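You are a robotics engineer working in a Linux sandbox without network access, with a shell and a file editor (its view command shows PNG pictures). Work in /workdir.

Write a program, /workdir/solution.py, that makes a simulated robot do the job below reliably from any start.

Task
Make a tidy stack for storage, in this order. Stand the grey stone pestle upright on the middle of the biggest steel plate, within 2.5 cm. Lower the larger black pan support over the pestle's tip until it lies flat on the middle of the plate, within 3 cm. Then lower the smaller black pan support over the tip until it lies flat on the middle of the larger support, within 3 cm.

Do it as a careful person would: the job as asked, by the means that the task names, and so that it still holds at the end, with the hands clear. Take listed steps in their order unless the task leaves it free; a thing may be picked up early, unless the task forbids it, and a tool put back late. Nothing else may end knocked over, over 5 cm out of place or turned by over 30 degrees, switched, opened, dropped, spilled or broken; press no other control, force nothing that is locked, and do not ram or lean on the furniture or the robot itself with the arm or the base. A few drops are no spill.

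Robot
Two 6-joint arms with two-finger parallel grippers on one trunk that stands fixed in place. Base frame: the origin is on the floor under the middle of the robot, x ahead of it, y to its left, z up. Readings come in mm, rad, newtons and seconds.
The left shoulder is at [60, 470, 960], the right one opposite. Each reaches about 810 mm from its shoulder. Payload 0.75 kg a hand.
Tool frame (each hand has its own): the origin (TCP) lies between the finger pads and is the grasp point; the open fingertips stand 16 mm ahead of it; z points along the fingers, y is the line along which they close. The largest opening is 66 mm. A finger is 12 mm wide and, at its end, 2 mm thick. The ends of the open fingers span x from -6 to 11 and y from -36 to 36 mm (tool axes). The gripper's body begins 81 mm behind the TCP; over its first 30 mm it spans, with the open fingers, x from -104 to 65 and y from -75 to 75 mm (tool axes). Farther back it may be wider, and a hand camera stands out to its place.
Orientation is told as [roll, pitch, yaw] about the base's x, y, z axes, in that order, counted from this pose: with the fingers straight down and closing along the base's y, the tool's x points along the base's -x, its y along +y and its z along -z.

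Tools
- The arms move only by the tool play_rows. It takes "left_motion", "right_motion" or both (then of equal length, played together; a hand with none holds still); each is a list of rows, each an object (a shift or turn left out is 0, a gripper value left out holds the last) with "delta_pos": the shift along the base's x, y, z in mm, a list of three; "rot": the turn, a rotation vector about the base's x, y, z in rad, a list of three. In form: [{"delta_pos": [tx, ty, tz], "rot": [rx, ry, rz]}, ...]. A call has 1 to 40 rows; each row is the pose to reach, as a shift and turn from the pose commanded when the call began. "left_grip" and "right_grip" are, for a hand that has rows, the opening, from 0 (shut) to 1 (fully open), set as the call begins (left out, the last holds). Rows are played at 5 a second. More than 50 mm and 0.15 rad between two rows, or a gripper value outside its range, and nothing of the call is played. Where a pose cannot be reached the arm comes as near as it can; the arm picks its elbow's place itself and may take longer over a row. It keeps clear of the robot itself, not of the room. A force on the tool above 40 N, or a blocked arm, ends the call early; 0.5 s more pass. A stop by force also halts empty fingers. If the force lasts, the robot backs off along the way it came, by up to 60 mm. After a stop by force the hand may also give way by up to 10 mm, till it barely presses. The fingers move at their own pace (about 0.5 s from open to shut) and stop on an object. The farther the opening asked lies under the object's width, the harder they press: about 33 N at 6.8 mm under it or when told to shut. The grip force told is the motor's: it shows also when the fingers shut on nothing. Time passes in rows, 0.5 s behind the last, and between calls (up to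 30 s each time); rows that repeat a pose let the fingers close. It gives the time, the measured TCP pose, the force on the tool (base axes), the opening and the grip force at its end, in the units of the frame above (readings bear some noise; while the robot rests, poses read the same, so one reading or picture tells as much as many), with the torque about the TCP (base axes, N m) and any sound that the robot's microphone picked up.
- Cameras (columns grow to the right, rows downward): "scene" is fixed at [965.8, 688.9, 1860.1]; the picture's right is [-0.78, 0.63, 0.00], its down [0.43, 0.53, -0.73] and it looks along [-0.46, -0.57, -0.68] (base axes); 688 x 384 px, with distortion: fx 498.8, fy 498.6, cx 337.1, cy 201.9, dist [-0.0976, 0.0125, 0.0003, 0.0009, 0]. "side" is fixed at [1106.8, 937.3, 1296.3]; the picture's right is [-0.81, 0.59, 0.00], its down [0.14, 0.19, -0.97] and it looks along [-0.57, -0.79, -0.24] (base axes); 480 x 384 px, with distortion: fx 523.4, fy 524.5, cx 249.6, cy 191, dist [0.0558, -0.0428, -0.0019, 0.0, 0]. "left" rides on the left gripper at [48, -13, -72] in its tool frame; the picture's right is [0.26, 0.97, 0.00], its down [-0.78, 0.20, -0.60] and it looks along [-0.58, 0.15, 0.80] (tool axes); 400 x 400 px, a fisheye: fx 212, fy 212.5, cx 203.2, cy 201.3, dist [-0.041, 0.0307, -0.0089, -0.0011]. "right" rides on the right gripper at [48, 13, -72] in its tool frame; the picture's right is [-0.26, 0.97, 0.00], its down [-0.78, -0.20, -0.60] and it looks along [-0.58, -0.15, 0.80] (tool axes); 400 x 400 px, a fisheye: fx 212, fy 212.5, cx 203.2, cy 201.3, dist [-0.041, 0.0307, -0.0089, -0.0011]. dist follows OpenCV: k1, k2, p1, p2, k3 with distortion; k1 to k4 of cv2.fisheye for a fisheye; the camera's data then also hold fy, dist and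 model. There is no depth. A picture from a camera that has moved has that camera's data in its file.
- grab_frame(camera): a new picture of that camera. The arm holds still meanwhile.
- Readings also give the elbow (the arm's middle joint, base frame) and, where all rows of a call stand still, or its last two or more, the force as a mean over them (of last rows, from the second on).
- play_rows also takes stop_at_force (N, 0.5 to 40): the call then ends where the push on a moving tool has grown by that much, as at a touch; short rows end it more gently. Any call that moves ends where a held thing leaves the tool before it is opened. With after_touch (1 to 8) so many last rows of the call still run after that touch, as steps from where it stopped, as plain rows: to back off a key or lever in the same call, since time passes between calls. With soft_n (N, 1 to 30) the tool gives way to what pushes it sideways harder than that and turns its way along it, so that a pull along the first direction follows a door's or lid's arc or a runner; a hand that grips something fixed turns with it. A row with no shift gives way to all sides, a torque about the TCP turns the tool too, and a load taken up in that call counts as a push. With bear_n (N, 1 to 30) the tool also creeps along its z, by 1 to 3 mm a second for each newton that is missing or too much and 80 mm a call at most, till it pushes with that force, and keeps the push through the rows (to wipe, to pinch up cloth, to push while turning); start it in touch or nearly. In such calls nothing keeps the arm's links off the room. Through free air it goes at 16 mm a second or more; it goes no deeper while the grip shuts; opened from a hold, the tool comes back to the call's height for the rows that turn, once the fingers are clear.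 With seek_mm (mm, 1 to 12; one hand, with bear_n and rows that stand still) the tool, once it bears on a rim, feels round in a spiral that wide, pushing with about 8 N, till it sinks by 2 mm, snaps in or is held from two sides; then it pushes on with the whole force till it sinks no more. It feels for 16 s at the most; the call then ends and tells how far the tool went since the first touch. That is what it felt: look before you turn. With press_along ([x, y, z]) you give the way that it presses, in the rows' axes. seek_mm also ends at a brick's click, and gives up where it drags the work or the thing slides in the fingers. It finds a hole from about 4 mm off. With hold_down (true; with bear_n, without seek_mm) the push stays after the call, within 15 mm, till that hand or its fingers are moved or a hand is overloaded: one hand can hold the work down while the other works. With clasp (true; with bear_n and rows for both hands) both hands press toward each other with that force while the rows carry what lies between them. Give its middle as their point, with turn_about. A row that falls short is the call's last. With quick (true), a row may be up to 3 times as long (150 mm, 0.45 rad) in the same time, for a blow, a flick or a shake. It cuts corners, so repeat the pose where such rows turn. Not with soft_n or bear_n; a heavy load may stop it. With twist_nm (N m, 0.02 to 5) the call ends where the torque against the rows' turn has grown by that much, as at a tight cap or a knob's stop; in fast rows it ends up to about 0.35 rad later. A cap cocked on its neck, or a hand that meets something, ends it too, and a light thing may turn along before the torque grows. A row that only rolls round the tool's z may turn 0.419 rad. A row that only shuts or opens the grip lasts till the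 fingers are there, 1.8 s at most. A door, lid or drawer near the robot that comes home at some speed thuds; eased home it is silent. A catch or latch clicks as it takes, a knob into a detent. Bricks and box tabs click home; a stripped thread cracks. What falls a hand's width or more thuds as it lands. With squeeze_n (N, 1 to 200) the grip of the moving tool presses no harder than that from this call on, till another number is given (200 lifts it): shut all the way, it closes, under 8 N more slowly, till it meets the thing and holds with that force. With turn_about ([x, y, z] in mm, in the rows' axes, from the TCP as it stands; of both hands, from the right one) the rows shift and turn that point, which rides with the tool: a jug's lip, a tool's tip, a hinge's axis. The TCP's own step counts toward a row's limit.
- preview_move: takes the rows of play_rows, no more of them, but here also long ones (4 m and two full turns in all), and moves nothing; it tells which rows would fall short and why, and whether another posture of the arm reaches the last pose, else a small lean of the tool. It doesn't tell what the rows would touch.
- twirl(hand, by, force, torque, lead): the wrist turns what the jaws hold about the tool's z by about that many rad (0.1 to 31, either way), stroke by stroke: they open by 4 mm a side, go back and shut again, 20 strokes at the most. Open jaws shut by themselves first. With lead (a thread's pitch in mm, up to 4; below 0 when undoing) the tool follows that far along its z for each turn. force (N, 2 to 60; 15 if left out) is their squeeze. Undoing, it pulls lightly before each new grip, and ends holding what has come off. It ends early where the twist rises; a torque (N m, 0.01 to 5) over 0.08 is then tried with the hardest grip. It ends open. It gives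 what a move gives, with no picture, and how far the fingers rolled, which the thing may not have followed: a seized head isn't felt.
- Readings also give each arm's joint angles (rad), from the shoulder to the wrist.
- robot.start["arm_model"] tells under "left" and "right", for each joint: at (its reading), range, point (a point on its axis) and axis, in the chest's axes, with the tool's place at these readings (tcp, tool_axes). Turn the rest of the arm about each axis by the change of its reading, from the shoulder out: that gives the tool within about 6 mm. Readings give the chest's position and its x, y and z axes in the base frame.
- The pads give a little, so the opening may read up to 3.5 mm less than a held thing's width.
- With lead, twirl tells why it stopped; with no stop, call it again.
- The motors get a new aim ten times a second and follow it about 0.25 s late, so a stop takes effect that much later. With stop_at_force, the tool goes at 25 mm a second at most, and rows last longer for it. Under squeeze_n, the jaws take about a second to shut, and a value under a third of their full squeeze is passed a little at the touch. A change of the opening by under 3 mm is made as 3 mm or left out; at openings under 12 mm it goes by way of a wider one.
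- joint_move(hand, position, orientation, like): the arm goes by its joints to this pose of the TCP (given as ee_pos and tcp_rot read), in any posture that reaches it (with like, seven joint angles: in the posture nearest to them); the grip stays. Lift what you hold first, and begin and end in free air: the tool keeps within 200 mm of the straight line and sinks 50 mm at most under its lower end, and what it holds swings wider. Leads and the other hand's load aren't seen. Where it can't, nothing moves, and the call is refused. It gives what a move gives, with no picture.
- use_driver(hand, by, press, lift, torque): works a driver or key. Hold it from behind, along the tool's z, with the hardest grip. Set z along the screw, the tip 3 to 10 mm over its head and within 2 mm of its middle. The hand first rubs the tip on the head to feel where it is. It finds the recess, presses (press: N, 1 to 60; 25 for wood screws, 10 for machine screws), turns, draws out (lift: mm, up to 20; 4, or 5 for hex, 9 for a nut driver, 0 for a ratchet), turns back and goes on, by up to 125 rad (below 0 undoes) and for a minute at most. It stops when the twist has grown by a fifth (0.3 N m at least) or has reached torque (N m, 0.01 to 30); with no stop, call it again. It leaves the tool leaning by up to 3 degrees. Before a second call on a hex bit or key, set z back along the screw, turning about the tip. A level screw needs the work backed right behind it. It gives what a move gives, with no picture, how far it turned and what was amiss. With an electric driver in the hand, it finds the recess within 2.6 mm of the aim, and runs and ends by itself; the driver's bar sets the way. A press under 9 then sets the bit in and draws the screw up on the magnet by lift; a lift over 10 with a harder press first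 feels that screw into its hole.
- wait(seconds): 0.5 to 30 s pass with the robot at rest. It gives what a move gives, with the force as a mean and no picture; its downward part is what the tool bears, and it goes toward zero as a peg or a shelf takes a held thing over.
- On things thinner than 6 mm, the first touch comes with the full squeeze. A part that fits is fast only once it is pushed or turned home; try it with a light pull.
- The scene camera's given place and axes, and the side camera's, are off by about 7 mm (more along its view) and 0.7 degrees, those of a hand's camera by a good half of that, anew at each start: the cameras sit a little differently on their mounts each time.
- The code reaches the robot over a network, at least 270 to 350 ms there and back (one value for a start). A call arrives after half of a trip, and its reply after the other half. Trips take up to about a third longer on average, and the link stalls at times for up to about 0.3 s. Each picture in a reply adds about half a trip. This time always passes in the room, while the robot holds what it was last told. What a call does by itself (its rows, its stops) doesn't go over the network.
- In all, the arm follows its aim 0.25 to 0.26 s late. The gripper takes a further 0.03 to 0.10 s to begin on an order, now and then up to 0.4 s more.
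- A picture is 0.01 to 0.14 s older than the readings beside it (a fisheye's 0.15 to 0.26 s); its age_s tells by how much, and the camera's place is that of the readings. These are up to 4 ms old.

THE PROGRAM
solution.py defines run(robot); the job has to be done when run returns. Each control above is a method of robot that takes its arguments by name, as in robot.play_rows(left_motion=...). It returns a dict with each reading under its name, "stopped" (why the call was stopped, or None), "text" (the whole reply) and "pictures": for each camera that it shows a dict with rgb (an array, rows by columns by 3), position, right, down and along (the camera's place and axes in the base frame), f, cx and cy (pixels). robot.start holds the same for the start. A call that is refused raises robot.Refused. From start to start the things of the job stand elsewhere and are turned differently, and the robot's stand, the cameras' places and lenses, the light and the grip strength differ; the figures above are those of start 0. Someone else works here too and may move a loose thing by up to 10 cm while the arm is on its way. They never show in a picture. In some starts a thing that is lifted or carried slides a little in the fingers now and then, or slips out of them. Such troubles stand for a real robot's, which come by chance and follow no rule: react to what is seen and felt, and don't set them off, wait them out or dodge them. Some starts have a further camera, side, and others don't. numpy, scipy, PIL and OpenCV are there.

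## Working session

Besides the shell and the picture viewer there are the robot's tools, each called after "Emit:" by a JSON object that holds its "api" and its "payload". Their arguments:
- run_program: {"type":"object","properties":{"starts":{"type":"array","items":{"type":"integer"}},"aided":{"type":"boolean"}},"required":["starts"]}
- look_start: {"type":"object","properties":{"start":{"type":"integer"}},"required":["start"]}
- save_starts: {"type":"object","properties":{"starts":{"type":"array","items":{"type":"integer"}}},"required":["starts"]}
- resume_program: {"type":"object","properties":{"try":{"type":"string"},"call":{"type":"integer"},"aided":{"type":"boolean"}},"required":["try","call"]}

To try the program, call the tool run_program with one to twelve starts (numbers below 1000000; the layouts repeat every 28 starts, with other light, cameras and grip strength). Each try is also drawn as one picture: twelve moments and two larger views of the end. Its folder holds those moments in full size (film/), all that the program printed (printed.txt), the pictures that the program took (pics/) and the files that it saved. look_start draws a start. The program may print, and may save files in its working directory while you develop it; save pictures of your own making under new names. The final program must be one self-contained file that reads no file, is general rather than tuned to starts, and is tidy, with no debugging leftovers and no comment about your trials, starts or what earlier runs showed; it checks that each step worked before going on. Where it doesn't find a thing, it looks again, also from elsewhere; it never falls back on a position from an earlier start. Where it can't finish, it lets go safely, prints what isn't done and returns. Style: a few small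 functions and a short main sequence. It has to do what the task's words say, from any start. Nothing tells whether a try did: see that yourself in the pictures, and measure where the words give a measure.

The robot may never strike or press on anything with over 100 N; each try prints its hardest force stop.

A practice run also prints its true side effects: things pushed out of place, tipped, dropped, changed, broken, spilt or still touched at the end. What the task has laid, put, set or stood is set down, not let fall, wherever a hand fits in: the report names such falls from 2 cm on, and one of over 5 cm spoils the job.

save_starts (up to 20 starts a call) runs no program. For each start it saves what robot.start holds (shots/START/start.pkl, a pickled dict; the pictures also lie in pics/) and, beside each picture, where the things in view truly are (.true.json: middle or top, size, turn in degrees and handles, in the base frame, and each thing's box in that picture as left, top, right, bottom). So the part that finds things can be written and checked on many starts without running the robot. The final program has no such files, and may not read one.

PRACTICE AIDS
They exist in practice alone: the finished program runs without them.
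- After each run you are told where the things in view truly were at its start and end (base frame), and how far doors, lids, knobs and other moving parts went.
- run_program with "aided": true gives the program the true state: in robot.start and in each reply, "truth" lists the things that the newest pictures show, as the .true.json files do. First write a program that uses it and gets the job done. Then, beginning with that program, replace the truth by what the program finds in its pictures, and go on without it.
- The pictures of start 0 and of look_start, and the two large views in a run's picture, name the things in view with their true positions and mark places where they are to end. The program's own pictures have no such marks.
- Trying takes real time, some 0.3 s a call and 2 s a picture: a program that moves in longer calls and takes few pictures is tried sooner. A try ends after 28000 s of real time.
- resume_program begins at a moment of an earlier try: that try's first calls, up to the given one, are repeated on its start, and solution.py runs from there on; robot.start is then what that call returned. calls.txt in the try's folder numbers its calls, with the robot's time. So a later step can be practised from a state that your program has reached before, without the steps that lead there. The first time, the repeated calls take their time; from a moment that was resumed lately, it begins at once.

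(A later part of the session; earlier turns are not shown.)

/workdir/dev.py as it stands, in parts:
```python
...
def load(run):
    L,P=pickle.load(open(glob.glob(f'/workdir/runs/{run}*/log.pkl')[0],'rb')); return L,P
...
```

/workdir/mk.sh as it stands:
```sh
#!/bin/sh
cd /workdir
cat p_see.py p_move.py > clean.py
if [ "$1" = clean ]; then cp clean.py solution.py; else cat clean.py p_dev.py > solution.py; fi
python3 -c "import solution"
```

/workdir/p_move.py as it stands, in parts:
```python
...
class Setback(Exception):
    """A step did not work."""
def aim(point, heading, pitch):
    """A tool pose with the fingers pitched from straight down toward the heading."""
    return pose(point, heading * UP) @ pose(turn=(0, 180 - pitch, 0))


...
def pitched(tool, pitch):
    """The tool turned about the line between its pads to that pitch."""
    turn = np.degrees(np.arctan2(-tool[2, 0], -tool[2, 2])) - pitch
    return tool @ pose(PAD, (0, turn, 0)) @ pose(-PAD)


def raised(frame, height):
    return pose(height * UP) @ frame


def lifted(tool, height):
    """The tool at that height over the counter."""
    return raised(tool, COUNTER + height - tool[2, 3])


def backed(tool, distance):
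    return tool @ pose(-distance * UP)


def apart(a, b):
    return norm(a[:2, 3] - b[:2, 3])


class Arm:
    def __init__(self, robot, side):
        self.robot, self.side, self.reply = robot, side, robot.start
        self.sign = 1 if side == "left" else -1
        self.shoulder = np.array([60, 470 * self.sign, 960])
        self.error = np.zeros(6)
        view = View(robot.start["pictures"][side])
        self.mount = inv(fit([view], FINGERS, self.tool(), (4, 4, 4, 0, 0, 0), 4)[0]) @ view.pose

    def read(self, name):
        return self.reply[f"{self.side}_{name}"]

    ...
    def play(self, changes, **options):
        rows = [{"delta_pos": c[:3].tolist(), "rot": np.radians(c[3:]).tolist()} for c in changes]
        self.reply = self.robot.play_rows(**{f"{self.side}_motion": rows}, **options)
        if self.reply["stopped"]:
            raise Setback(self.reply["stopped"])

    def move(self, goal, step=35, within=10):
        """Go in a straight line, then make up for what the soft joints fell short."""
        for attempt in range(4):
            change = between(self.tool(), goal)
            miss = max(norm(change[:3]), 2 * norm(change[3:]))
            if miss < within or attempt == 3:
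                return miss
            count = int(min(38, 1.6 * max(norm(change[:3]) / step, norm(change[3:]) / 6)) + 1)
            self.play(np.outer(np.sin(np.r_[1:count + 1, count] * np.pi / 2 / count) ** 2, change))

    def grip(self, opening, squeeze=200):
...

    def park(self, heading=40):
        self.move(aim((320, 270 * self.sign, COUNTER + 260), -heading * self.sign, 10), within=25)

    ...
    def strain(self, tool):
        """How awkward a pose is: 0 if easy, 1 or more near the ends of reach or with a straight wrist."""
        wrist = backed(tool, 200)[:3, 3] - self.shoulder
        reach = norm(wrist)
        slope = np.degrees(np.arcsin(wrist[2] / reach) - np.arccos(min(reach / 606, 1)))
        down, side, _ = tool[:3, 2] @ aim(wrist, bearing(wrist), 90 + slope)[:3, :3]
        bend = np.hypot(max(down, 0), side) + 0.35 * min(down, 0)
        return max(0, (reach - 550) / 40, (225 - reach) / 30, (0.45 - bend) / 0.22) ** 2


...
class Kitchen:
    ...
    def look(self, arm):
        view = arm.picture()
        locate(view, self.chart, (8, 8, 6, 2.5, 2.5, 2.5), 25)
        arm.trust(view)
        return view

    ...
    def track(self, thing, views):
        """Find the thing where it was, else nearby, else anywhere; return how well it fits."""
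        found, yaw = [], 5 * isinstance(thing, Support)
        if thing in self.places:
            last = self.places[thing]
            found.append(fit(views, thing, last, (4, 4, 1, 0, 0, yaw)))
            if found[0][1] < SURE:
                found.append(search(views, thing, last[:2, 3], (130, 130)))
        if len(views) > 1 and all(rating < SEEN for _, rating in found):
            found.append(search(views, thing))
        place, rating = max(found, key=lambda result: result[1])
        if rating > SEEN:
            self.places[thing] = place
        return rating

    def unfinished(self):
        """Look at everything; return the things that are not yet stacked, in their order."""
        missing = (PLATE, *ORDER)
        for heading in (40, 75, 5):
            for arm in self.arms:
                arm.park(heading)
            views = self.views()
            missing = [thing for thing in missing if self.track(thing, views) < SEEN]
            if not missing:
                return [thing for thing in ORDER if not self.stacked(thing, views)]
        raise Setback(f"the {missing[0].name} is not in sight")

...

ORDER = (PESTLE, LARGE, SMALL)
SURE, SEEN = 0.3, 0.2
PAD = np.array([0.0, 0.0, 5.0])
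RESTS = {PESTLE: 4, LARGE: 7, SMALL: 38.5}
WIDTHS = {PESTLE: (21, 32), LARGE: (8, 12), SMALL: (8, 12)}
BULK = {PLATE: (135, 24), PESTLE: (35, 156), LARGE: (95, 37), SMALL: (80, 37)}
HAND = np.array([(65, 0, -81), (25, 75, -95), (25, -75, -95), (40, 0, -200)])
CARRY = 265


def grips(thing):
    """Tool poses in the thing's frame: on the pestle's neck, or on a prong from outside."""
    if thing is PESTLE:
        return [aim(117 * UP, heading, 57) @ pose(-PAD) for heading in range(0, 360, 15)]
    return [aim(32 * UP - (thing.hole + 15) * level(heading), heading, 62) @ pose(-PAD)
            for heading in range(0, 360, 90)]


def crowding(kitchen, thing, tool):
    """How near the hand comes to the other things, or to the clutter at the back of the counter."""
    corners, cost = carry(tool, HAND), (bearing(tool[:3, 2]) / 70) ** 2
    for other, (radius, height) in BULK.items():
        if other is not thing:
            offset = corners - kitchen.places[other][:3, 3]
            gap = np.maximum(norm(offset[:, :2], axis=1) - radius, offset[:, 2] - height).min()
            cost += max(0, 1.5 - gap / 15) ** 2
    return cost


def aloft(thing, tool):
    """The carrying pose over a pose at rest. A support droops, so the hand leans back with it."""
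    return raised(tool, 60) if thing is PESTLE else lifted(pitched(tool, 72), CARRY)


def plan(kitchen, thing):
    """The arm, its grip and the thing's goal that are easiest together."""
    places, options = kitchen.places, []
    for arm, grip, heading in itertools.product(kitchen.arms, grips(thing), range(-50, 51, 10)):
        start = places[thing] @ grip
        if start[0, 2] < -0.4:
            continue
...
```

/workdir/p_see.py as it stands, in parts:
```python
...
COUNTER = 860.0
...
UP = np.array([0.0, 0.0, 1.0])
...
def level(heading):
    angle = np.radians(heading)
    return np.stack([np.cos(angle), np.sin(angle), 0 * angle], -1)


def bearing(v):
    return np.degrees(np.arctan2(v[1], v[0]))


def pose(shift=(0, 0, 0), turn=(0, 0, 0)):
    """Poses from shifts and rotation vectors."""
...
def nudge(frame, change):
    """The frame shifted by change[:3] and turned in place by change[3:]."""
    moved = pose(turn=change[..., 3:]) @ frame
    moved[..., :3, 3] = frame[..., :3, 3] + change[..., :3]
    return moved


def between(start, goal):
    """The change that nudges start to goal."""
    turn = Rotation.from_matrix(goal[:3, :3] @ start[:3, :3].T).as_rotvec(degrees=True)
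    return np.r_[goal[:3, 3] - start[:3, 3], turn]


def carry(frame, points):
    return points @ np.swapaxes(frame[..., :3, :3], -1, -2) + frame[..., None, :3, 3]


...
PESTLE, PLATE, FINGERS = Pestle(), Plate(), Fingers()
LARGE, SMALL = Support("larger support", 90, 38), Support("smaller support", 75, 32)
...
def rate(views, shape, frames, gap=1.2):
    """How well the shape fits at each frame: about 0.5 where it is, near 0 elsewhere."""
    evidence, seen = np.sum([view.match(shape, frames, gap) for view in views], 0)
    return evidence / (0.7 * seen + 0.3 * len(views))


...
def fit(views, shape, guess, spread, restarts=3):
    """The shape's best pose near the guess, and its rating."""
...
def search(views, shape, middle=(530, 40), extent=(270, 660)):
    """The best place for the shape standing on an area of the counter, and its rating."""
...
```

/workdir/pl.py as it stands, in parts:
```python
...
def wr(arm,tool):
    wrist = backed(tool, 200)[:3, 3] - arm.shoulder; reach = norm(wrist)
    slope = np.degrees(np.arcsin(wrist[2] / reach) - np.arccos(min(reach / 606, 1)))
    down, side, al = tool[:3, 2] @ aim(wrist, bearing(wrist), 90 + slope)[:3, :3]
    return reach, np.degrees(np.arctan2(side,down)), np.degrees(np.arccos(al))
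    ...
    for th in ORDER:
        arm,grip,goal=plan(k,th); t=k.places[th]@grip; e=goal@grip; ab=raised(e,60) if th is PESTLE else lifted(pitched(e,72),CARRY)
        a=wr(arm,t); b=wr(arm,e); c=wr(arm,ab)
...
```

View /workdir/v/a.png

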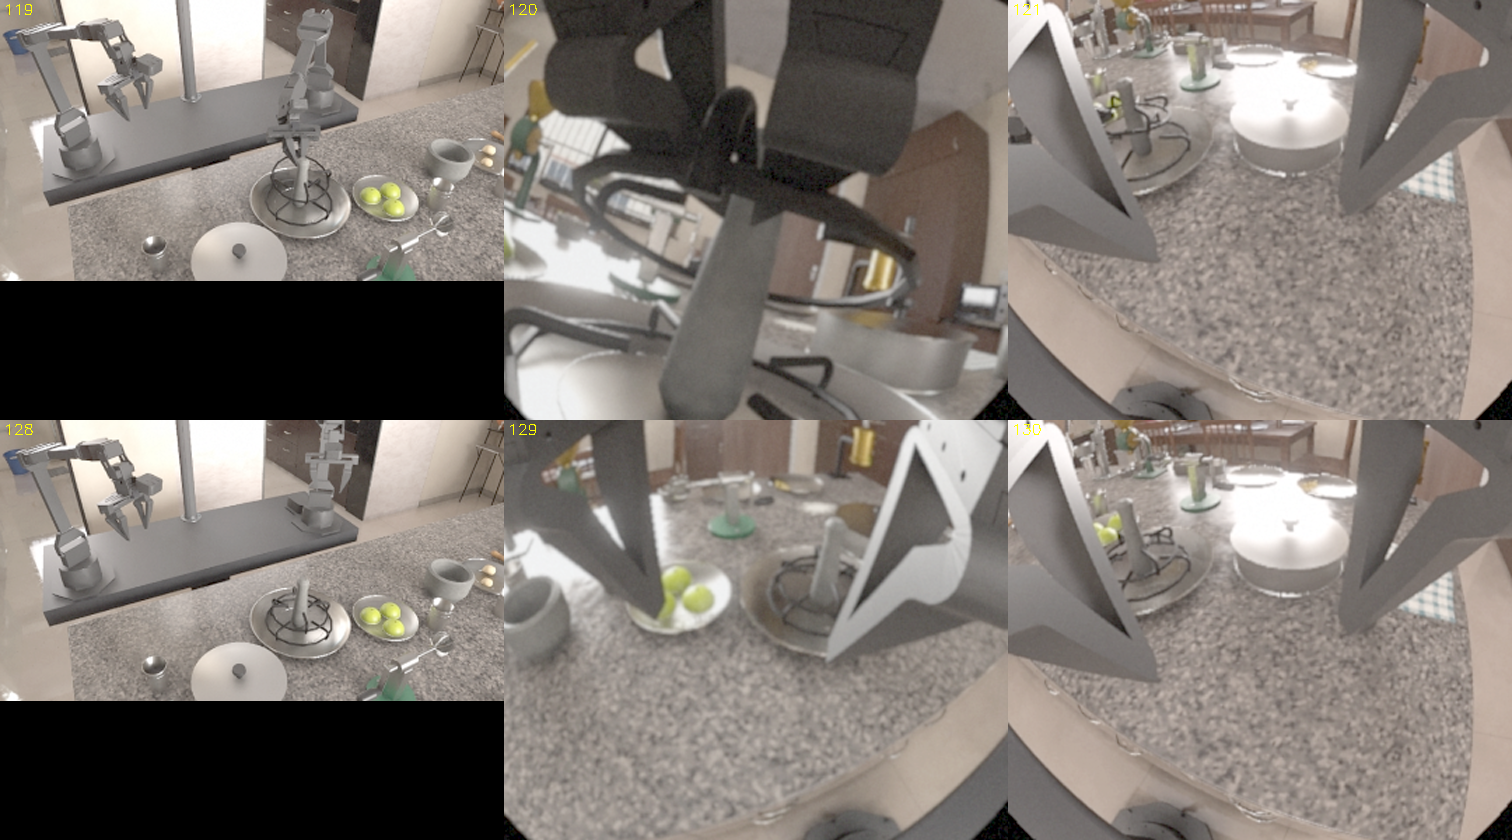

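```bash
cd /workdir && cp p_move.py bak/p_move_v1.py && cp p_see.py bak/p_see_v1.py && python3 - <<'E'
s=open('p_move.py').read()
def rep(a,b,n=1):
    global s
    assert s.count(a)==n,(a,s.count(a))
    s=s.replace(a,b)
rep('''        self.error = np.zeros(6)
''','''        self.error, self.load, self.hold = np.zeros(6), None, None
''')
rep('''        for attempt in range(4):
            change = between(self.tool(), goal)
            miss = max(norm(change[:3]), 2 * norm(change[3:]))
            if miss < within or attempt == 3:
                return miss
            count = int(min(38, 1.6 * max(norm(change[:3]) / step, norm(change[3:]) / 6)) + 1)
            self.play(np.outer(np.sin(np.r_[1:count + 1, count] * np.pi / 2 / count) ** 2, change))
''','''        for attempt in range(6):
            change = between(self.tool(), goal)
            miss = max(norm(change[:3]), 2 * norm(change[3:]))
            if miss < within + (0, 0, 0, 1, 3, 12)[attempt]:
                return
            if attempt < 5:
                count = int(min(38, 1.6 * max(norm(change[:3]) / step, norm(change[3:]) / 6)) + 1)
                self.play(np.outer(np.sin(np.r_[1:count + 1, count] * np.pi / 2 / count) ** 2, change))
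        raise Setback(f"the {self.side} hand did not get where it should")
''')
rep("def park(self, heading=40):","def park(self, heading=55):")
rep("return max(0, (reach - 550) / 40, (225 - reach) / 30, (0.45 - bend) / 0.22) ** 2","return max(0, (reach - 525) / 25, (225 - reach) / 30, (0.42 - bend) / 0.17) ** 2")
rep("for heading in (40, 75, 5):","for heading in (55, 20, 85):")
rep('''        if len(views) > 1 and all(rating < SEEN for _, rating in found):
            found.append(search(views, thing))
        place, rating = max(found, key=lambda result: result[1])
        if rating > SEEN:
            self.places[thing] = place
        return rating
''','''        if len(views) > 1 and all(rating < SEEN[thing] for _, rating in found):
            found.append(search(views, thing))
        place, rating = max(found, key=lambda result: result[1])
        if rating > SEEN[thing]:
            self.places[thing] = place
        return rating > SEEN[thing]
''')
rep('"""Find the thing where it was, else nearby, else anywhere; return how well it fits."""','"""Look for the thing where it was, else nearby, else anywhere; tell whether it was found."""')
rep("missing = [thing for thing in missing if self.track(thing, views) < SEEN]","missing = [thing for thing in missing if not self.track(thing, views)]")
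i=s.index('ORDER = (PESTLE')
s=s[:i]+'''ORDER = (PESTLE, LARGE, SMALL)
SURE, SEEN = 0.3, {PLATE: 0.2, PESTLE: 0.2, LARGE: 0.15, SMALL: 0.15}
PAD = np.array([0.0, 0.0, 5.0])
RESTS = {PESTLE: 4, LARGE: 6, SMALL: 37.5}
WIDTHS = {PESTLE: (21, 36), LARGE: (8, 12), SMALL: (8, 12)}
BULK = {PLATE: (135, 24), PESTLE: (35, 156), LARGE: (95, 37), SMALL: (80, 37)}
HAND = np.array([(65, 0, -81), (25, 75, -95), (25, -75, -95), (40, 0, -200)])


def grips(thing):
    """Tool poses in the thing's frame: on the pestle's neck, or on a prong from outside."""
    if thing is PESTLE:
        return [aim(102 * UP, heading, 60) @ pose(-PAD) for heading in range(0, 360, 15)]
    return [aim(31 * UP - (thing.hole + 15) * level(heading), heading, 62) @ pose(-PAD)
            for heading in range(0, 360, 90)]


def crowding(kitchen, thing, tool):
    """How near the hand comes to the other things, or to the clutter at the back of the counter."""
    corners, cost = carry(tool, HAND), (bearing(tool[:3, 2]) / 70) ** 2
    for other, (radius, height) in BULK.items():
        if other is not thing:
            offset = corners - kitchen.places[other][:3, 3]
            gap = np.maximum(norm(offset[:, :2], axis=1) - radius, offset[:, 2] - height).min()
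            cost += max(0, 1.5 - gap / 15) ** 2
    return cost


def descent(thing, place, grip):
    """Tool poses from high over a place down to it. A support droops, so the hand leans back with it."""
    tool, rest = place @ grip, place[2, 3] - COUNTER
    if thing is PESTLE:
        return [raised(tool, rise) for rise in (45, 45, 15, -3)]
    steps = ((72, 265), (72, 210), (72, 150), (72, 100 + rest / 2), (62, 31 + rest))
    return [lifted(pitched(tool, pitch), height) for pitch, height in steps]


def plan(kitchen, thing):
    """The arm, its grip and the thing's goal that are easiest together."""
    places, options = kitchen.places, []
    for arm, grip, heading in itertools.product(kitchen.arms, grips(thing), range(-50, 51, 5)):
        start = places[thing] @ grip
        if start[0, 2] < -0.4:
            continue
        goal = pose((*places[PLATE][:2, 3], COUNTER + RESTS[thing]), (heading - bearing(grip[:3, 2])) * UP)
        first, down = descent(thing, places[thing], grip)[0], descent(thing, goal, grip)
        across = nudge(first, np.outer(np.linspace(0, 1, 5), between(first, down[0])))
        twist = (bearing(goal[:3, 0]) - bearing(places[LARGE][:3, 0])) % 90 - 45
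        cost = (arm.strain(start) + max(map(arm.strain, across)) + max(map(arm.strain, down)) + (heading / 70) ** 2
                + crowding(kitchen, thing, start) + (thing is SMALL) * (twist / 22) ** 4)
        options.append((cost, arm, grip, goal))
    return min(options, key=lambda option: option[0])[1:]


def pick(kitchen, arm, thing, grip):
    """Close in on the thing, looking again at each step, grip it and lift it."""
    tool = kitchen.places[thing] @ grip
    steps = ((110, 75), (55, 0), (0, 0), (0, 0)) if thing is PESTLE else ((40, 170), (25, 45), (0, 0), (0, 0))
    for back, rise in steps:
        arm.move(raised(backed(tool, back), rise), 15 + (back + rise) / 8, 2 + (back + rise) / 15)
        if not kitchen.track(thing, [kitchen.look(arm)]):
            raise Setback(f"the {thing.name} is no longer under the hand")
        last, tool = tool, min((kitchen.places[thing] @ g for g in grips(thing)), key=lambda t: norm(between(t, tool)))
        if apart(last, tool) > 20:
            raise Setback(f"the {thing.name} has been moved")
        if back == 0 and norm(between(tool, arm.tool())[:3]) < 3:
            break
    arm.grip(0, 200 if thing is PESTLE else 18)
    if not WIDTHS[thing][0] < arm.read("width") < WIDTHS[thing][1]:
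        raise Setback(f"the fingers missed the {thing.name}")
    arm.load, arm.hold = thing, inv(kitchen.places[thing]) @ arm.tool()
    if thing is PESTLE:
        arm.move(raised(arm.tool(), 75), 15)
    else:
        arm.move(raised(arm.tool(), 115), 18, 30)
        arm.grip(0)
        arm.move(descent(thing, kitchen.places[thing], arm.hold)[0], 22)


def check_hold(arm, views):
    """Measure how the load sits in the hand: it may have swung or slid between the pads."""
    slides = (0, 8, 16, 24) if arm.load is PESTLE else (0,)
    holds = [raised(hold, slide) for slide in slides
             for hold in (arm.hold, *(pitched(arm.hold, pitch) for pitch in range(40, 112, 2)))]
    guesses = arm.tool() @ inv(holds)
    held, rating = fit(views, arm.load, guesses[np.argmax(rate(views, arm.load, guesses, 2.5))], (3, 3, 4, 3, 3, 3))
    if rating < 0.12 or not arm.holds():
        raise Setback(f"the {arm.load.name} is not seen in the hand")
    arm.hold = inv(held) @ arm.tool()


def put(kitchen, arm, thing, goal):
    """Carry the thing over its goal and lower it in steps, aiming anew before each."""
    base = PLATE if thing is PESTLE else PESTLE
    for step in range(len(descent(thing, goal, arm.hold))):
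        views = kitchen.views()
        check_hold(arm, views)
        if not kitchen.track(base, views):
            raise Setback(f"the {base.name} is not in sight")
        goal[:2, 3] = kitchen.places[base][:2, 3]
        arm.move(descent(thing, goal, arm.hold)[step], 12 if step else 22, 3 if step else 8)
    kitchen.places[thing], arm.load = goal, None


def let_go(kitchen, arm):
    """Put back what the hand still carries, open it and draw it clear."""
    if arm.load and arm.holds():
        way = descent(arm.load, kitchen.places[arm.load], arm.hold)
        for tool in (lifted(arm.tool(), way[0][2, 3] - COUNTER + 15), *way):
            arm.move(tool, 15, 5)
    arm.load = None
    if arm.read("width") < 60:
        arm.grip(1)
    if arm.tool()[2, 3] < COUNTER + 200:
        arm.move(raised(backed(arm.tool(), 70), 15), 15, 30)
        arm.move(lifted(arm.tool(), 240), within=30)


def run(robot):
    kitchen, todo = Kitchen(robot), ORDER
    for attempts_left in range(12, -1, -1):
        try:
            for arm in kitchen.arms:
                let_go(kitchen, arm)
            todo = kitchen.unfinished()
            if not (todo and attempts_left):
                break
            arm, grip, goal = plan(kitchen, todo[0])
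            pick(kitchen, arm, todo[0], grip)
            put(kitchen, arm, todo[0], goal)
        except (Setback, robot.Refused) as setback:
            print("Setback:", setback)
    print("Not done: " + ", ".join(thing.name for thing in todo) if todo else "The stack is complete.")
'''
open('p_move.py','w').write(s)
s=open('pl.py').read()
rep("ab=raised(e,60) if th is PESTLE else lifted(pitched(e,72),CARRY)","D=descent(th,goal,grip); ab=D[0]; e=min(D,key=lambda t:wr(arm,t)[2])")
open('pl.py','w').write(s)
E
./mk.sh; time python3 pl.py 0
```

```text
 0 |l h  -1 r392 j  75,54 c0.0 99>h-30 j  49,19 r537 91 |r h -45 r363 j -63,76 c0.0 99>h 25 j -95,24 r523 99 |l h  48 r452 j  59,83 c0.0 99>h-20 j  84,28 r523 99
 1 |l h  -2 r360 j  74,59 c0.0 99>h-30 j  49,19 r537 91 |r h -45 r423 j -61,80 c0.0 99>h 25 j -95,24 r523 99 |l h  37 r348 j  66,73 c0.0 99>h-20 j  84,28 r523 99
 2 |l h   5 r404 j  71,62 c0.0 99>h-30 j  49,19 r537 91 |r h -39 r316 j -72,68 c0.0 99>h 25 j -95,24 r523 99 |l h  48 r375 j  57,82 c0.0 99>h-20 j  84,28 r523 99
 3 |l h  -0 r394 j  71,62 c0.0 99>h-15 j  66,30 r520 69 |r h  -5 r222 j-102,52 c0.0 99>h 35 j -92,14 r544 99 |l h  59 r307 j  71,69 c0.0 99>h -5 j  79,43 r524 99
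 4 |l h   6 r388 j  68,68 c0.0 99>h-30 j  49,19 r537 91 |r h -49 r377 j -59,80 c0.0 99>h 25 j -95,24 r523 99 |l h  -2 r177 j 112,49 c0.0 99>h-20 j  84,28 r523 99
 5 |r h  -3 r500 j -66,66 c0.0 99>h 35 j -12,14 r551 42 |r h -42 r354 j -76,64 c0.0 96>h 20 j -95,23 r527 75 |l h  46 r398 j  60,81 c0.0 99>h-35 j  82,10 r566 99
 6 |l h  -2 r476 j  69,60 c0.0 99>h-30 j  49,19 r537 91 |r h -57 r471 j -52,93 c0.0 99>h 25 j -95,24 r523 99 |l h  33 r272 j  85,60 c0.0 99>h-20 j  84,28 r523 99
 7 |l h   2 r273 j  76,59 c0.0 99>h-30 j  49,19 r537 91 |r h  -1 r192 j-106,51 c0.0 99>h 25 j -95,24 r523 99 |l h  47 r340 j  74,66 c0.0 99>h-20 j  84,28 r523 99
 8 |l h   7 r494 j  65,70 c0.0 99>h-30 j  49,19 r537 91 |r h -59 r422 j -56,85 c0.0 99>h 25 j -95,24 r523 99 |l h   2 r176 j 129,43 c0.0 99>h-20 j  84,28 r523 99
 9 |l h  -2 r413 j  71,62 c0.0 99>h-30 j  49,19 r537 91 |r h -41 r324 j -73,67 c0.0 99>h 25 j -95,24 r523 99 |l h  51 r381 j  57,82 c0.0 99>h-20 j  84,28 r523 99
10 |l h  -6 r401 j  73,59 c0.0 99>h-15 j  66,30 r520 69 |r h -17 r290 j -79,63 c0.0 99>h 35 j -92,14 r544 99 |l h -79 r318 j -64,74 c0.0 99>h -5 j  79,43 r524 99
11 |l h   3 r460 j  68,65 c0.0 99>h-30 j  49,19 r537 91 |r h -66 r450 j -48,95 c0.0 99>h 25 j -95,24 r523 99 |l h  15 r260 j  94,54 c0.0 99>h-20 j  84,28 r523 99
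12 |l h   6 r321 j  78,54 c0.0 99>h-15 j  66,30 r520 69 |r h -44 r372 j -59,80 c0.0 99>h 35 j -92,14 r544 99 |l h  40 r331 j  70,70 c0.0 99>h -5 j  79,43 r524 99
13 |l h  -1 r395 j  84,37 c0.0 68>h-30 j  49,19 r537 91 |r h -28 r336 j -70,70 c0.0 99>h 25 j -95,24 r523 99 |l h  37 r323 j  72,68 c0.0 99>h-20 j  84,28 r523 99
14 |l h  -0 r396 j  71,61 c0.0 99>h-30 j  49,19 r537 91 |r h -39 r280 j -72,68 c0.0 99>h 25 j -95,24 r523 99 |l h  54 r348 j  58,80 c0.0 99>h-20 j  84,28 r523 99
15 |l h   4 r394 j  73,59 c0.0 99>h-30 j  49,19 r537 91 |r h -46 r333 j -66,73 c0.0 99>h 25 j -95,24 r523 99 |l h  49 r351 j  65,74 c0.0 99>h-20 j  84,28 r523 99
16 |l h  -5 r378 j  78,51 c0.0 99>h-30 j  49,19 r537 91 |r h -54 r454 j -56,87 c0.0 99>h 25 j -95,24 r523 99 |l h  67 r402 j  58,83 c0.0 99>h-20 j  84,28 r523 99
17 |l h  -1 r343 j  80,50 c0.0 99>h-15 j  66,30 r520 69 |r h -58 r498 j -53,95 c0.0 99>h 30 j -85,21 r551 99 |l h  45 r310 j  71,69 c0.0 99>h-10 j  84,37 r511 94
18 |l h  -6 r365 j  85,40 c0.0 99>h-45 j   0,17 r565 96 |r h -90 r443 j -43,98 c0.0 99>h 10 j -87,38 r521 99 |l h  63 r431 j  55,86 c0.0 99>h-30 j  79,19 r541 99
19 |l h   6 r312 j  72,63 c0.0 99>h-45 j  -0,17 r565 96 |r h -19 r237 j -85,60 c0.0 99>h 10 j -87,38 r521 99 |l h  45 r445 j  60,82 c0.0 99>h-30 j  79,19 r541 99
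20 |l h   8 r359 j  84,41 c0.0 76>h-15 j  66,30 r520 69 |r h  11 r240 j-118,44 c0.0 99>h 35 j -92,14 r544 99 |l h  47 r316 j  69,70 c0.0 99>h -5 j  79,43 r524 99
21 |l h  -2 r422 j  70,63 c0.0 99>h-30 j  49,19 r537 91 |r h   5 r203 j-120,45 c0.0 99>h 25 j -95,24 r523 99 |l h  67 r387 j  52,87 c0.0 99>h-20 j  84,28 r523 99
22 |r h   2 r497 j -66,67 c0.0 99>h 20 j -62,26 r527 89 |r h  73 r338 j  59,79 c0.0 99>h  5 j -81,44 r536 99 |l h  49 r382 j  54,85 c0.0 99>h-30 j  79,19 r541 99
23 |l h   2 r410 j  70,64 c0.0 99>h-30 j  49,19 r537 91 |r h -57 r484 j -53,93 c0.0 99>h 25 j -95,24 r523 99 |l h  40 r359 j  66,73 c0.0 99>h-20 j  84,28 r523 99
24 |r h   1 r489 j -65,69 c0.0 99>h 20 j -62,26 r527 89 |r h -82 r433 j -49,93 c0.0 99>h 10 j -87,38 r521 99 |l h  49 r391 j  53,86 c0.0 99>h-30 j  79,19 r541 99
25 |l h  -0 r294 j  93,36 c0.0 99>h-15 j  66,30 r520 69 |r h -27 r384 j -70,70 c0.0 99>h 35 j -92,14 r544 99 |l h  47 r275 j  78,64 c0.0 99>h -5 j  79,43 r524 99
26 |r h   0 r462 j -68,64 c0.0 99>h 20 j -62,26 r527 89 |r h -19 r217 j -87,59 c0.0 99>h 10 j -87,38 r521 99 |l h  46 r414 j  57,84 c0.0 99>h-30 j  79,19 r541 99
27 |l h   1 r340 j  78,53 c0.0 99>h-15 j  66,30 r520 69 |r h -49 r393 j -55,84 c0.0 99>h 35 j -92,14 r544 99 |l h  49 r392 j  59,81 c0.0 99>h -5 j  79,43 r524 99
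real	0m18.025s
user	0m17.963s
sys	0m0.067s
```

```bash
cd /workdir && sed -i 's|(225 - reach) / 30|(225 - reach) / 20|' p_move.py && ./mk.sh && python3 pl.py 0 | sed -n '5p;8p;9p;11p;22p'
```

```text
 4 |l h   6 r388 j  68,68 c0.0 99>h-30 j  49,19 r537 91 |r h -49 r377 j -59,80 c0.0 99>h 25 j -95,24 r523 99 |l h  88 r497 j  39,108 c0.0 99>h-20 j  84,28 r523 99
 7 |l h   2 r273 j  76,59 c0.0 99>h-30 j  49,19 r537 91 |r h  -1 r192 j-106,51 c0.0 99>h 25 j -95,24 r523 99 |l h  47 r340 j  74,66 c0.0 99>h-20 j  84,28 r523 99
 8 |l h   7 r494 j  65,70 c0.0 99>h-30 j  49,19 r537 91 |r h -59 r422 j -56,85 c0.0 99>h 25 j -95,24 r523 99 |l h  92 r496 j  43,105 c0.0 60>h-20 j  84,28 r523 99
10 |l h  -6 r401 j  73,59 c0.0 99>h-15 j  66,30 r520 69 |r h -17 r290 j -79,63 c0.0 99>h 35 j -92,14 r544 99 |l h -79 r318 j -64,74 c0.0 99>h -5 j  79,43 r524 99
21 |l h  -2 r422 j  70,63 c0.0 99>h-30 j  49,19 r537 91 |r h   5 r203 j-120,45 c0.0 99>h 25 j -95,24 r523 99 |l h  67 r387 j  52,87 c0.0 99>h-20 j  84,28 r523 99
```

Emit:
{"api": "run_program", "payload": {"starts": [5,7,8,9,10,13,17,18,19,20,22,24], "aided": true}}

```text
start 5: the program ran to its end; ended at 287 s after 135 calls; force stops 0; side effects: none; picture: runs/016_start5/film.png
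truly, at the start (base frame, mm): stone pestle middle [395.0, -17.0, 936.0], turned -33.0 degrees; steel dinner plate middle [620.0, -40.0, 872.0], turned 90.0 degrees; middle pan support middle [503.0, -398.0, 878.0], turned -177.0 degrees; near pan support middle [419.0, 291.0, 878.0], turned -89.0 degrees; mustard seed tumbler middle [650.0, -440.0, 895.0], turned -90.0 degrees; fifth top prep drawer middle [490.0, -355.0, 717.0], slid to 0.0 (shut 0.0, open 290.0); spice box lid middle [750.0, -280.0, 932.0], turned -90.0 degrees; fourth top prep drawer middle [490.0, 115.0, 717.0], slid to 0.0 (shut 0.0, open 290.0); round spice box middle [750.0, -280.0, 888.0], turned -90.0 degrees
truly, at the end (base frame, mm): stone pestle middle [619.0, -38.0, 940.0], turned -2.0 degrees; steel dinner plate middle [620.0, -40.0, 872.0], turned 90.0 degrees; middle pan support middle [614.0, -40.0, 882.0], turned -116.0 degrees; near pan support middle [613.0, -32.0, 914.0], turned -168.0 degrees; mustard seed tumbler middle [650.0, -440.0, 895.0], turned -90.0 degrees; fifth top prep drawer middle [490.0, -355.0, 717.0], slid to 0.0 (shut 0.0, open 290.0)
truly, parts that move: fifth top prep drawer slides from 0 (shut) to 290 (open) mm: 0 at the start, 0 to 0 on the way, 0 at the end; fourth top prep drawer slides from 0 (shut) to 290 (open) mm: 0 at the start, 0 to 0 on the way, 0 at the end; coconut scraper crank turns from 0 (shut) to 360 (open) degrees: 0 at the start, 0 to 0 on the way, 0 at the end; fifth middle prep drawer slides from 0 (shut) to 290 (open) mm: 0 at the start, 0 to 0 on the way, 0 at the end; third top prep drawer slides from 0 (shut) to 290 (open) mm: 0 at the start, 0 to 0 on the way, 0 at the end; fourth middle prep drawer slides from 0 (shut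) to 290 (open) mm: 0 at the start, 0 to 0 on the way, 0 at the end
 
[127] t=271.6 left n=3 d=[0. 0. 0.] r=[0. 0. 0.] -> [569.3, -12.9, 934.4] F=[-3.6, 6.0, 0.7] w=66.0 gf=0.2 q=[ 46. -51.  10.  56.] {'squeeze_n': 200, 'left_grip': 1}   
[128] t=274.4 left n=10 d=[-50.   35.9  48.3] r=[0. 0. 0.] -> [525.6, 23.8, 961.2] F=[12.1, -12.8, -6.9] w=66.0 gf=0.1 q=[ 47. -67.  10.  73.]    
[129] t=276.9 left n=8 d=[  0.    0.  142.8] r=[0. 0. 0.] -> [529.0, 18.8, 1100.5] F=[0.8, 1.2, -7.5] w=66.0 gf=0.1 q=[ 47. -19.  30.  23.]    
[130] t=281.1 left n=17 d=[-211.8  250.5   23.5] r=[ 35.6  35.1 -19.3] -> [316.1, 268.9, 1149.6] F=[10.2, -9.1, 6.9] w=66.0 gf=0.2 q=[ 34.   6.  94. -19.]    
[131] t=282.6 left n=3 d=[  1.1   0.4 -25.6] r=[ 2.4 -0.2 -0.9] -> [316.3, 271.8, 1124.4] F=[7.8, -5.5, 3.3] w=66.0 gf=0.0 q=[ 35.   4.  91. -20.]    
[132] t=284.0 right n=3 d=[ -6.9   1.8 -27.4] r=[-2.2  1.8  2.2] -> [322.7, -276.0, 1120.9] F=[7.7, 3.7, 7.0] w=66.0 gf=0.0 q=[ 34.   4.  92. -20.]    
   [134] locate n=755 [ 1.9 -1.7 -0.3 -0.   1.5 -1.1] cam z=325
   [135] locate n=471 [ 2.7  3.1 -6.1 -0.6  0.8  0.1] cam z=328
      fit plate r=0.43 at [616.3 -41.5 856.6] tilt [0. 0.] yaw 1 moved [ 0.1 -0.6 -0.3 -0.  -0.   0. ]  | true[620.0, -40.0, 872.0] tilt 0 yaw 90.0 err [-3.7 -1.5 -3.4]
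      fit pestle r=0.43 at [616.4 -39.6 861.8] tilt [-0.  0.] yaw 30 moved [ 1.4  2.1  0.3 -0.   0.   0. ]  | true[619.0, -38.0, 940.0] tilt 0 yaw -2.0 err [-2.6 -1.6 -2.2]
      fit larger support r=0.35 at [610.7 -41.9 863.7] tilt [0. 0.] yaw -161 moved [ 0.  -0.3 -0.3 -0.   0.   0.1]  | true[614.0, -40.0, 882.0] tilt 0 yaw -116.0 err [-3.3 -1.9  0.2]
      fit smaller support r=0.26 at [608.7 -34.4 895.6] tilt [-0.  0.] yaw 56 moved [-6.3  7.2 -1.9 -0.  -0.   1. ]  | true[613.0, -32.0, 914.0] tilt 0 yaw -168.0 err [-4.3 -2.4  0.1]
      search smaller support r=0.02 at [605.7 -68.5 858.4] tilt [ 0. -0.] yaw 87   | true[613.0, -32.0, 914.0] tilt 0 yaw -168.0 err [ -7.3 -36.5 -37.1]
      fit pestle r=0.43 at [615.7 -40.1 862.4] tilt [0.3 0.8] yaw 30 moved [-0.7 -0.6  0.6 -0.8  0.3  0. ]  | true[619.0, -38.0, 940.0] tilt 0 yaw -2.0 err [-2.9 -1.1 -1.6]
      fit larger support r=0.36 at [610.7 -41.9 863.6] tilt [ 0.6 -0.3] yaw -161 moved [-0.   0.  -0.1  0.3  0.6 -0.1]  | true[614.0, -40.0, 882.0] tilt 0 yaw -116.0 err [-3.2 -2.   0.1]
      fit smaller support r=0.27 at [608.9 -34.1 895.2] tilt [ 0.1 -0.9] yaw 56 moved [ 0.1  0.3 -0.5  0.9  0.1  0.2]  | true[613.0, -32.0, 914.0] tilt 0 yaw -168.0 err [-4.1 -2.4 -0.3]
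The stack is complete.
cpu 84.507229139

start 7: the program ran to its end; ended at 763 s after 223 calls; force stops 0; side effects: support middle on the floor; support middle was dropped, not set down; picture: runs/016_start7/film.png
truly, at the start (base frame, mm): stone pestle middle [321.0, 238.0, 936.0], turned 47.0 degrees; steel dinner plate middle [570.0, 10.0, 872.0], turned 90.0 degrees; middle pan support middle [398.0, -315.0, 878.0], turned -46.0 degrees; near pan support middle [478.0, 422.0, 878.0], turned 92.0 degrees; fourth top prep drawer middle [440.0, 165.0, 717.0], slid to 0.0 (shut 0.0, open 290.0); fifth top prep drawer middle [440.0, -305.0, 717.0], slid to 0.0 (shut 0.0, open 290.0)
truly, at the end (base frame, mm): stone pestle middle [568.0, 10.0, 940.0], turned 18.0 degrees; steel dinner plate middle [570.0, 10.0, 872.0], turned 90.0 degrees; middle pan support middle [246.0, -365.0, 18.0], turned -83.0 degrees; near pan support middle [478.0, 422.0, 878.0], turned 92.0 degrees; mustard seed tumbler middle [600.0, -390.0, 895.0], turned -90.0 degrees; sweet lime half middle [635.0, 205.0, 878.0], turned -90.0 degrees; sweet lime half middle [645.0, 270.0, 878.0], turned -90.0 degrees; fruit plate middle [660.0, 235.0, 869.0], turned -90.0 degrees; spice box lid middle [700.0, -230.0, 932.0], turned -90.0 degrees
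truly, parts that move: fourth top prep drawer slides from 0 (shut) to 290 (open) mm: 0 at the start, 0 to 0 on the way, 0 at the end; fifth top prep drawer slides from 0 (shut) to 290 (open) mm: 0 at the start, 0 to 0 on the way, 0 at the end; coconut scraper crank turns from 0 (shut) to 360 (open) degrees: 0 at the start, 0 to 0 on the way, 0 at the end
 -365.0, 18.0] tilt 0 yaw -83.0 err [156.5  54.7 857.3]
      search larger support r=0.02 at [ 440.9 -424.   859.3] tilt [-0. -0.] yaw 113   | true[246.0, -365.0, 18.0] tilt 0 yaw -83.0 err [194.9 -59.  859.8]
      search larger support r=0.02 at [ 407.7 -602.4  859.8] tilt [0. 0.] yaw 2   | true[246.0, -365.0, 18.0] tilt 0 yaw -83.0 err [ 161.7 -237.4  860.3]
      fit smaller support r=0.50 at [479.9 415.1 858.6] tilt [0. 0.] yaw 137 moved [ 0.1 -0.2 -0.   0.   0.  -0.3]  | true[478.0, 422.0, 878.0] tilt 0 yaw 92.0 err [ 1.9 -6.9 -0.9]
[214] t=737.3 left n=11 d=[-2.2  2.1  4.4] r=[-0.1 -0.2 35.2] -> [317.2, 273.0, 1118.8] F=[-0.6, 1.4, -7.5] w=65.5 gf=0.0 q=[39. -3. 91. 19.]    
[215] t=740.4 right n=11 d=[-3.  -0.7  2.8] r=[  1.1  -1.4 -35.4] -> [320.7, -273.8, 1122.2] F=[5.5, 3.2, 0.2] w=65.9 gf=0.0 q=[41. -6. 91. 21.]    
   [217] locate n=823 [ 0.8 -0.7  2.1 -0.4 -0.3 -0. ] cam z=324
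   [218] locate n=600 [ 0.5 -0.2 -0.9 -0.4  0.  -0.2] cam z=311
      fit larger support r=0.01 at [ 402.4 -309.7  856.7] tilt [-0.  0.] yaw 92 moved [ 4.   1.3  0.6  0.  -0.   3.8]  | true[246.0, -365.0, 18.0] tilt 0 yaw -83.0 err [156.4  55.3 857.2]
      search larger support r=0.03 at [ 494.5 -417.1  859.4] tilt [-0.  0.] yaw 42   | true[246.0, -365.0, 18.0] tilt 0 yaw -83.0 err [248.5 -52.1 859.9]
      search larger support r=0.06 at [ 711.4 -472.8  859.9] tilt [-0.  0.] yaw 89   | true[246.0, -365.0, 18.0] tilt 0 yaw -83.0 err [ 465.4 -107.8  860.4]
[219] t=755.4 left n=19 d=[0.3 2.1 0.6] r=[ -0.2   1.  -64.6] -> [314.9, 276.7, 1126.3] F=[-10.0, 5.6, -11.1] w=65.5 gf=0.2 q=[ 31.   9.  96. -51.]    
[220] t=760.1 right n=19 d=[-1.1 -1.1  3.7] r=[ 2.4  0.7 65.1] -> [315.0, -278.7, 1130.5] F=[-10.3, -5.4, -10.1] w=65.9 gf=0.1 q=[ 30.  10.  94. -52.]    
   [222] locate n=642 [ 0.6  1.5 -0.8  0.7  0.4  0.3] cam z=331
   [223] locate n=601 [-0.   0.5  2.   0.7 -0.4  0.4] cam z=319
      fit larger support r=-0.01 at [ 403.4 -309.7  856.3] tilt [-0.  0.] yaw 93 moved [ 5.   1.2  0.2  0.  -0.   4.8]  | true[246.0, -365.0, 18.0] tilt 0 yaw -83.0 err [157.4  55.3 856.8]
      search larger support r=0.01 at [ 503.2 -369.7  859.5] tilt [-0.  0.] yaw 18   | true[246.0, -365.0, 18.0] tilt 0 yaw -83.0 err [257.2  -4.7 860. ]
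      search larger support r=0.04 at [799.6  27.1 859.9] tilt [ 0. -0.] yaw 20   | true[246.0, -365.0, 18.0] tilt 0 yaw -83.0 err [553.6 392.1 860.4]
Setback: the larger support is not in sight
Not done: larger support, smaller support
cpu 399.71132534

start 8: the program ran to its end; ended at 408 s after 204 calls; force stops 0; side effects: none; picture: runs/016_start8/film.png
truly, at the start (base frame, mm): stone pestle middle [379.0, 30.0, 936.0], turned 172.0 degrees; steel dinner plate middle [570.0, 10.0, 872.0], turned 90.0 degrees; middle pan support middle [439.0, -338.0, 878.0], turned -14.0 degrees; near pan support middle [430.0, 378.0, 878.0], turned -133.0 degrees; fourth top prep drawer middle [440.0, 165.0, 717.0], slid to 0.0 (shut 0.0, open 290.0); sweet lime half middle [635.0, 205.0, 878.0], turned -90.0 degrees; mustard seed tumbler middle [600.0, -390.0, 895.0], turned -90.0 degrees; spice box lid middle [700.0, -230.0, 932.0], turned -90.0 degrees; fifth top prep drawer middle [440.0, -305.0, 717.0], slid to 0.0 (shut 0.0, open 290.0)
truly, at the end (base frame, mm): stone pestle middle [562.0, 10.0, 940.0], turned 141.0 degrees; steel dinner plate middle [570.0, 10.0, 872.0], turned 90.0 degrees; middle pan support middle [565.0, 9.0, 882.0], turned 65.0 degrees; near pan support middle [563.0, 13.0, 914.0], turned 116.0 degrees; mustard seed tumbler middle [600.0, -390.0, 895.0], turned -90.0 degrees; sweet lime half middle [635.0, 205.0, 878.0], turned -90.0 degrees; sweet lime half middle [645.0, 270.0, 878.0], turned -90.0 degrees; spice box lid middle [700.0, -230.0, 932.0], turned -90.0 degrees; fruit plate middle [660.0, 235.0, 869.0], turned -90.0 degrees
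truly, parts that move: fourth top prep drawer slides from 0 (shut) to 290 (open) mm: 0 at the start, 0 to 0 on the way, 0 at the end; fifth top prep drawer slides from 0 (shut) to 290 (open) mm: 0 at the start, 0 to 0 on the way, 0 at the end; coconut scraper crank turns from 0 (shut) to 360 (open) degrees: 0 at the start, 0 to 0 on the way, 0 at the end
5 -1.5 -5.7]
[195] t=390.6 left n=8 d=[  3.3   1.2 -50.7] r=[3.4 9.2 0.2] -> [507.0, 28.0, 932.2] F=[-10.0, 10.9, 1.0] w=9.7 gf=29.3 q=[ 54. -84.  29. 102.]    
[196] t=391.9 left n=2 d=[ 2.5 -1.8  0. ] r=[-0.5  0.3 -0.5] -> [509.0, 27.5, 930.7] F=[-11.3, 13.3, 1.9] w=9.7 gf=28.8 q=[ 53. -83.  28. 102.]    
[197] t=393.7 left n=3 d=[0. 0. 0.] r=[0. 0. 0.] -> [510.0, 27.2, 931.6] F=[-9.0, 11.1, 2.6] w=65.8 gf=0.0 q=[ 53. -83.  28. 101.] {'squeeze_n': 200, 'left_grip': 1}   
[198] t=396.6 left n=10 d=[-58.5  19.7  48.1] r=[0. 0. 0.] -> [455.4, 43.7, 966.5] F=[10.2, -12.4, -5.8] w=65.8 gf=0.0 q=[ 58. -80.  32. 100.]    
[199] t=399.0 left n=8 d=[  0.    0.  137.2] r=[0. 0. 0.] -> [457.3, 40.3, 1099.1] F=[0.9, 1.0, -7.3] w=65.8 gf=0.1 q=[ 58. -51.  43.  64.]    
[200] t=403.4 left n=18 d=[-141.6  230.6   24.6] r=[ 29.6  42.1 -32.9] -> [316.2, 272.4, 1141.9] F=[1.4, -2.8, -5.8] w=65.8 gf=0.1 q=[ 34.   7.  96. -17.]    
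[201] t=404.9 right n=3 d=[ -2.5  12.6 -24.5] r=[ 0.8 -1.4  4.2] -> [322.5, -273.2, 1124.0] F=[12.0, 5.7, 8.2] w=65.8 gf=0.1 q=[ 33.   6.  91. -21.]    
   [203] locate n=571 [ 0.8  0.6 -2.2 -0.6  1.9 -1.9] cam z=347
   [204] locate n=602 [ 3.6  2.8 -6.4 -0.8  0.8  0.2] cam z=318
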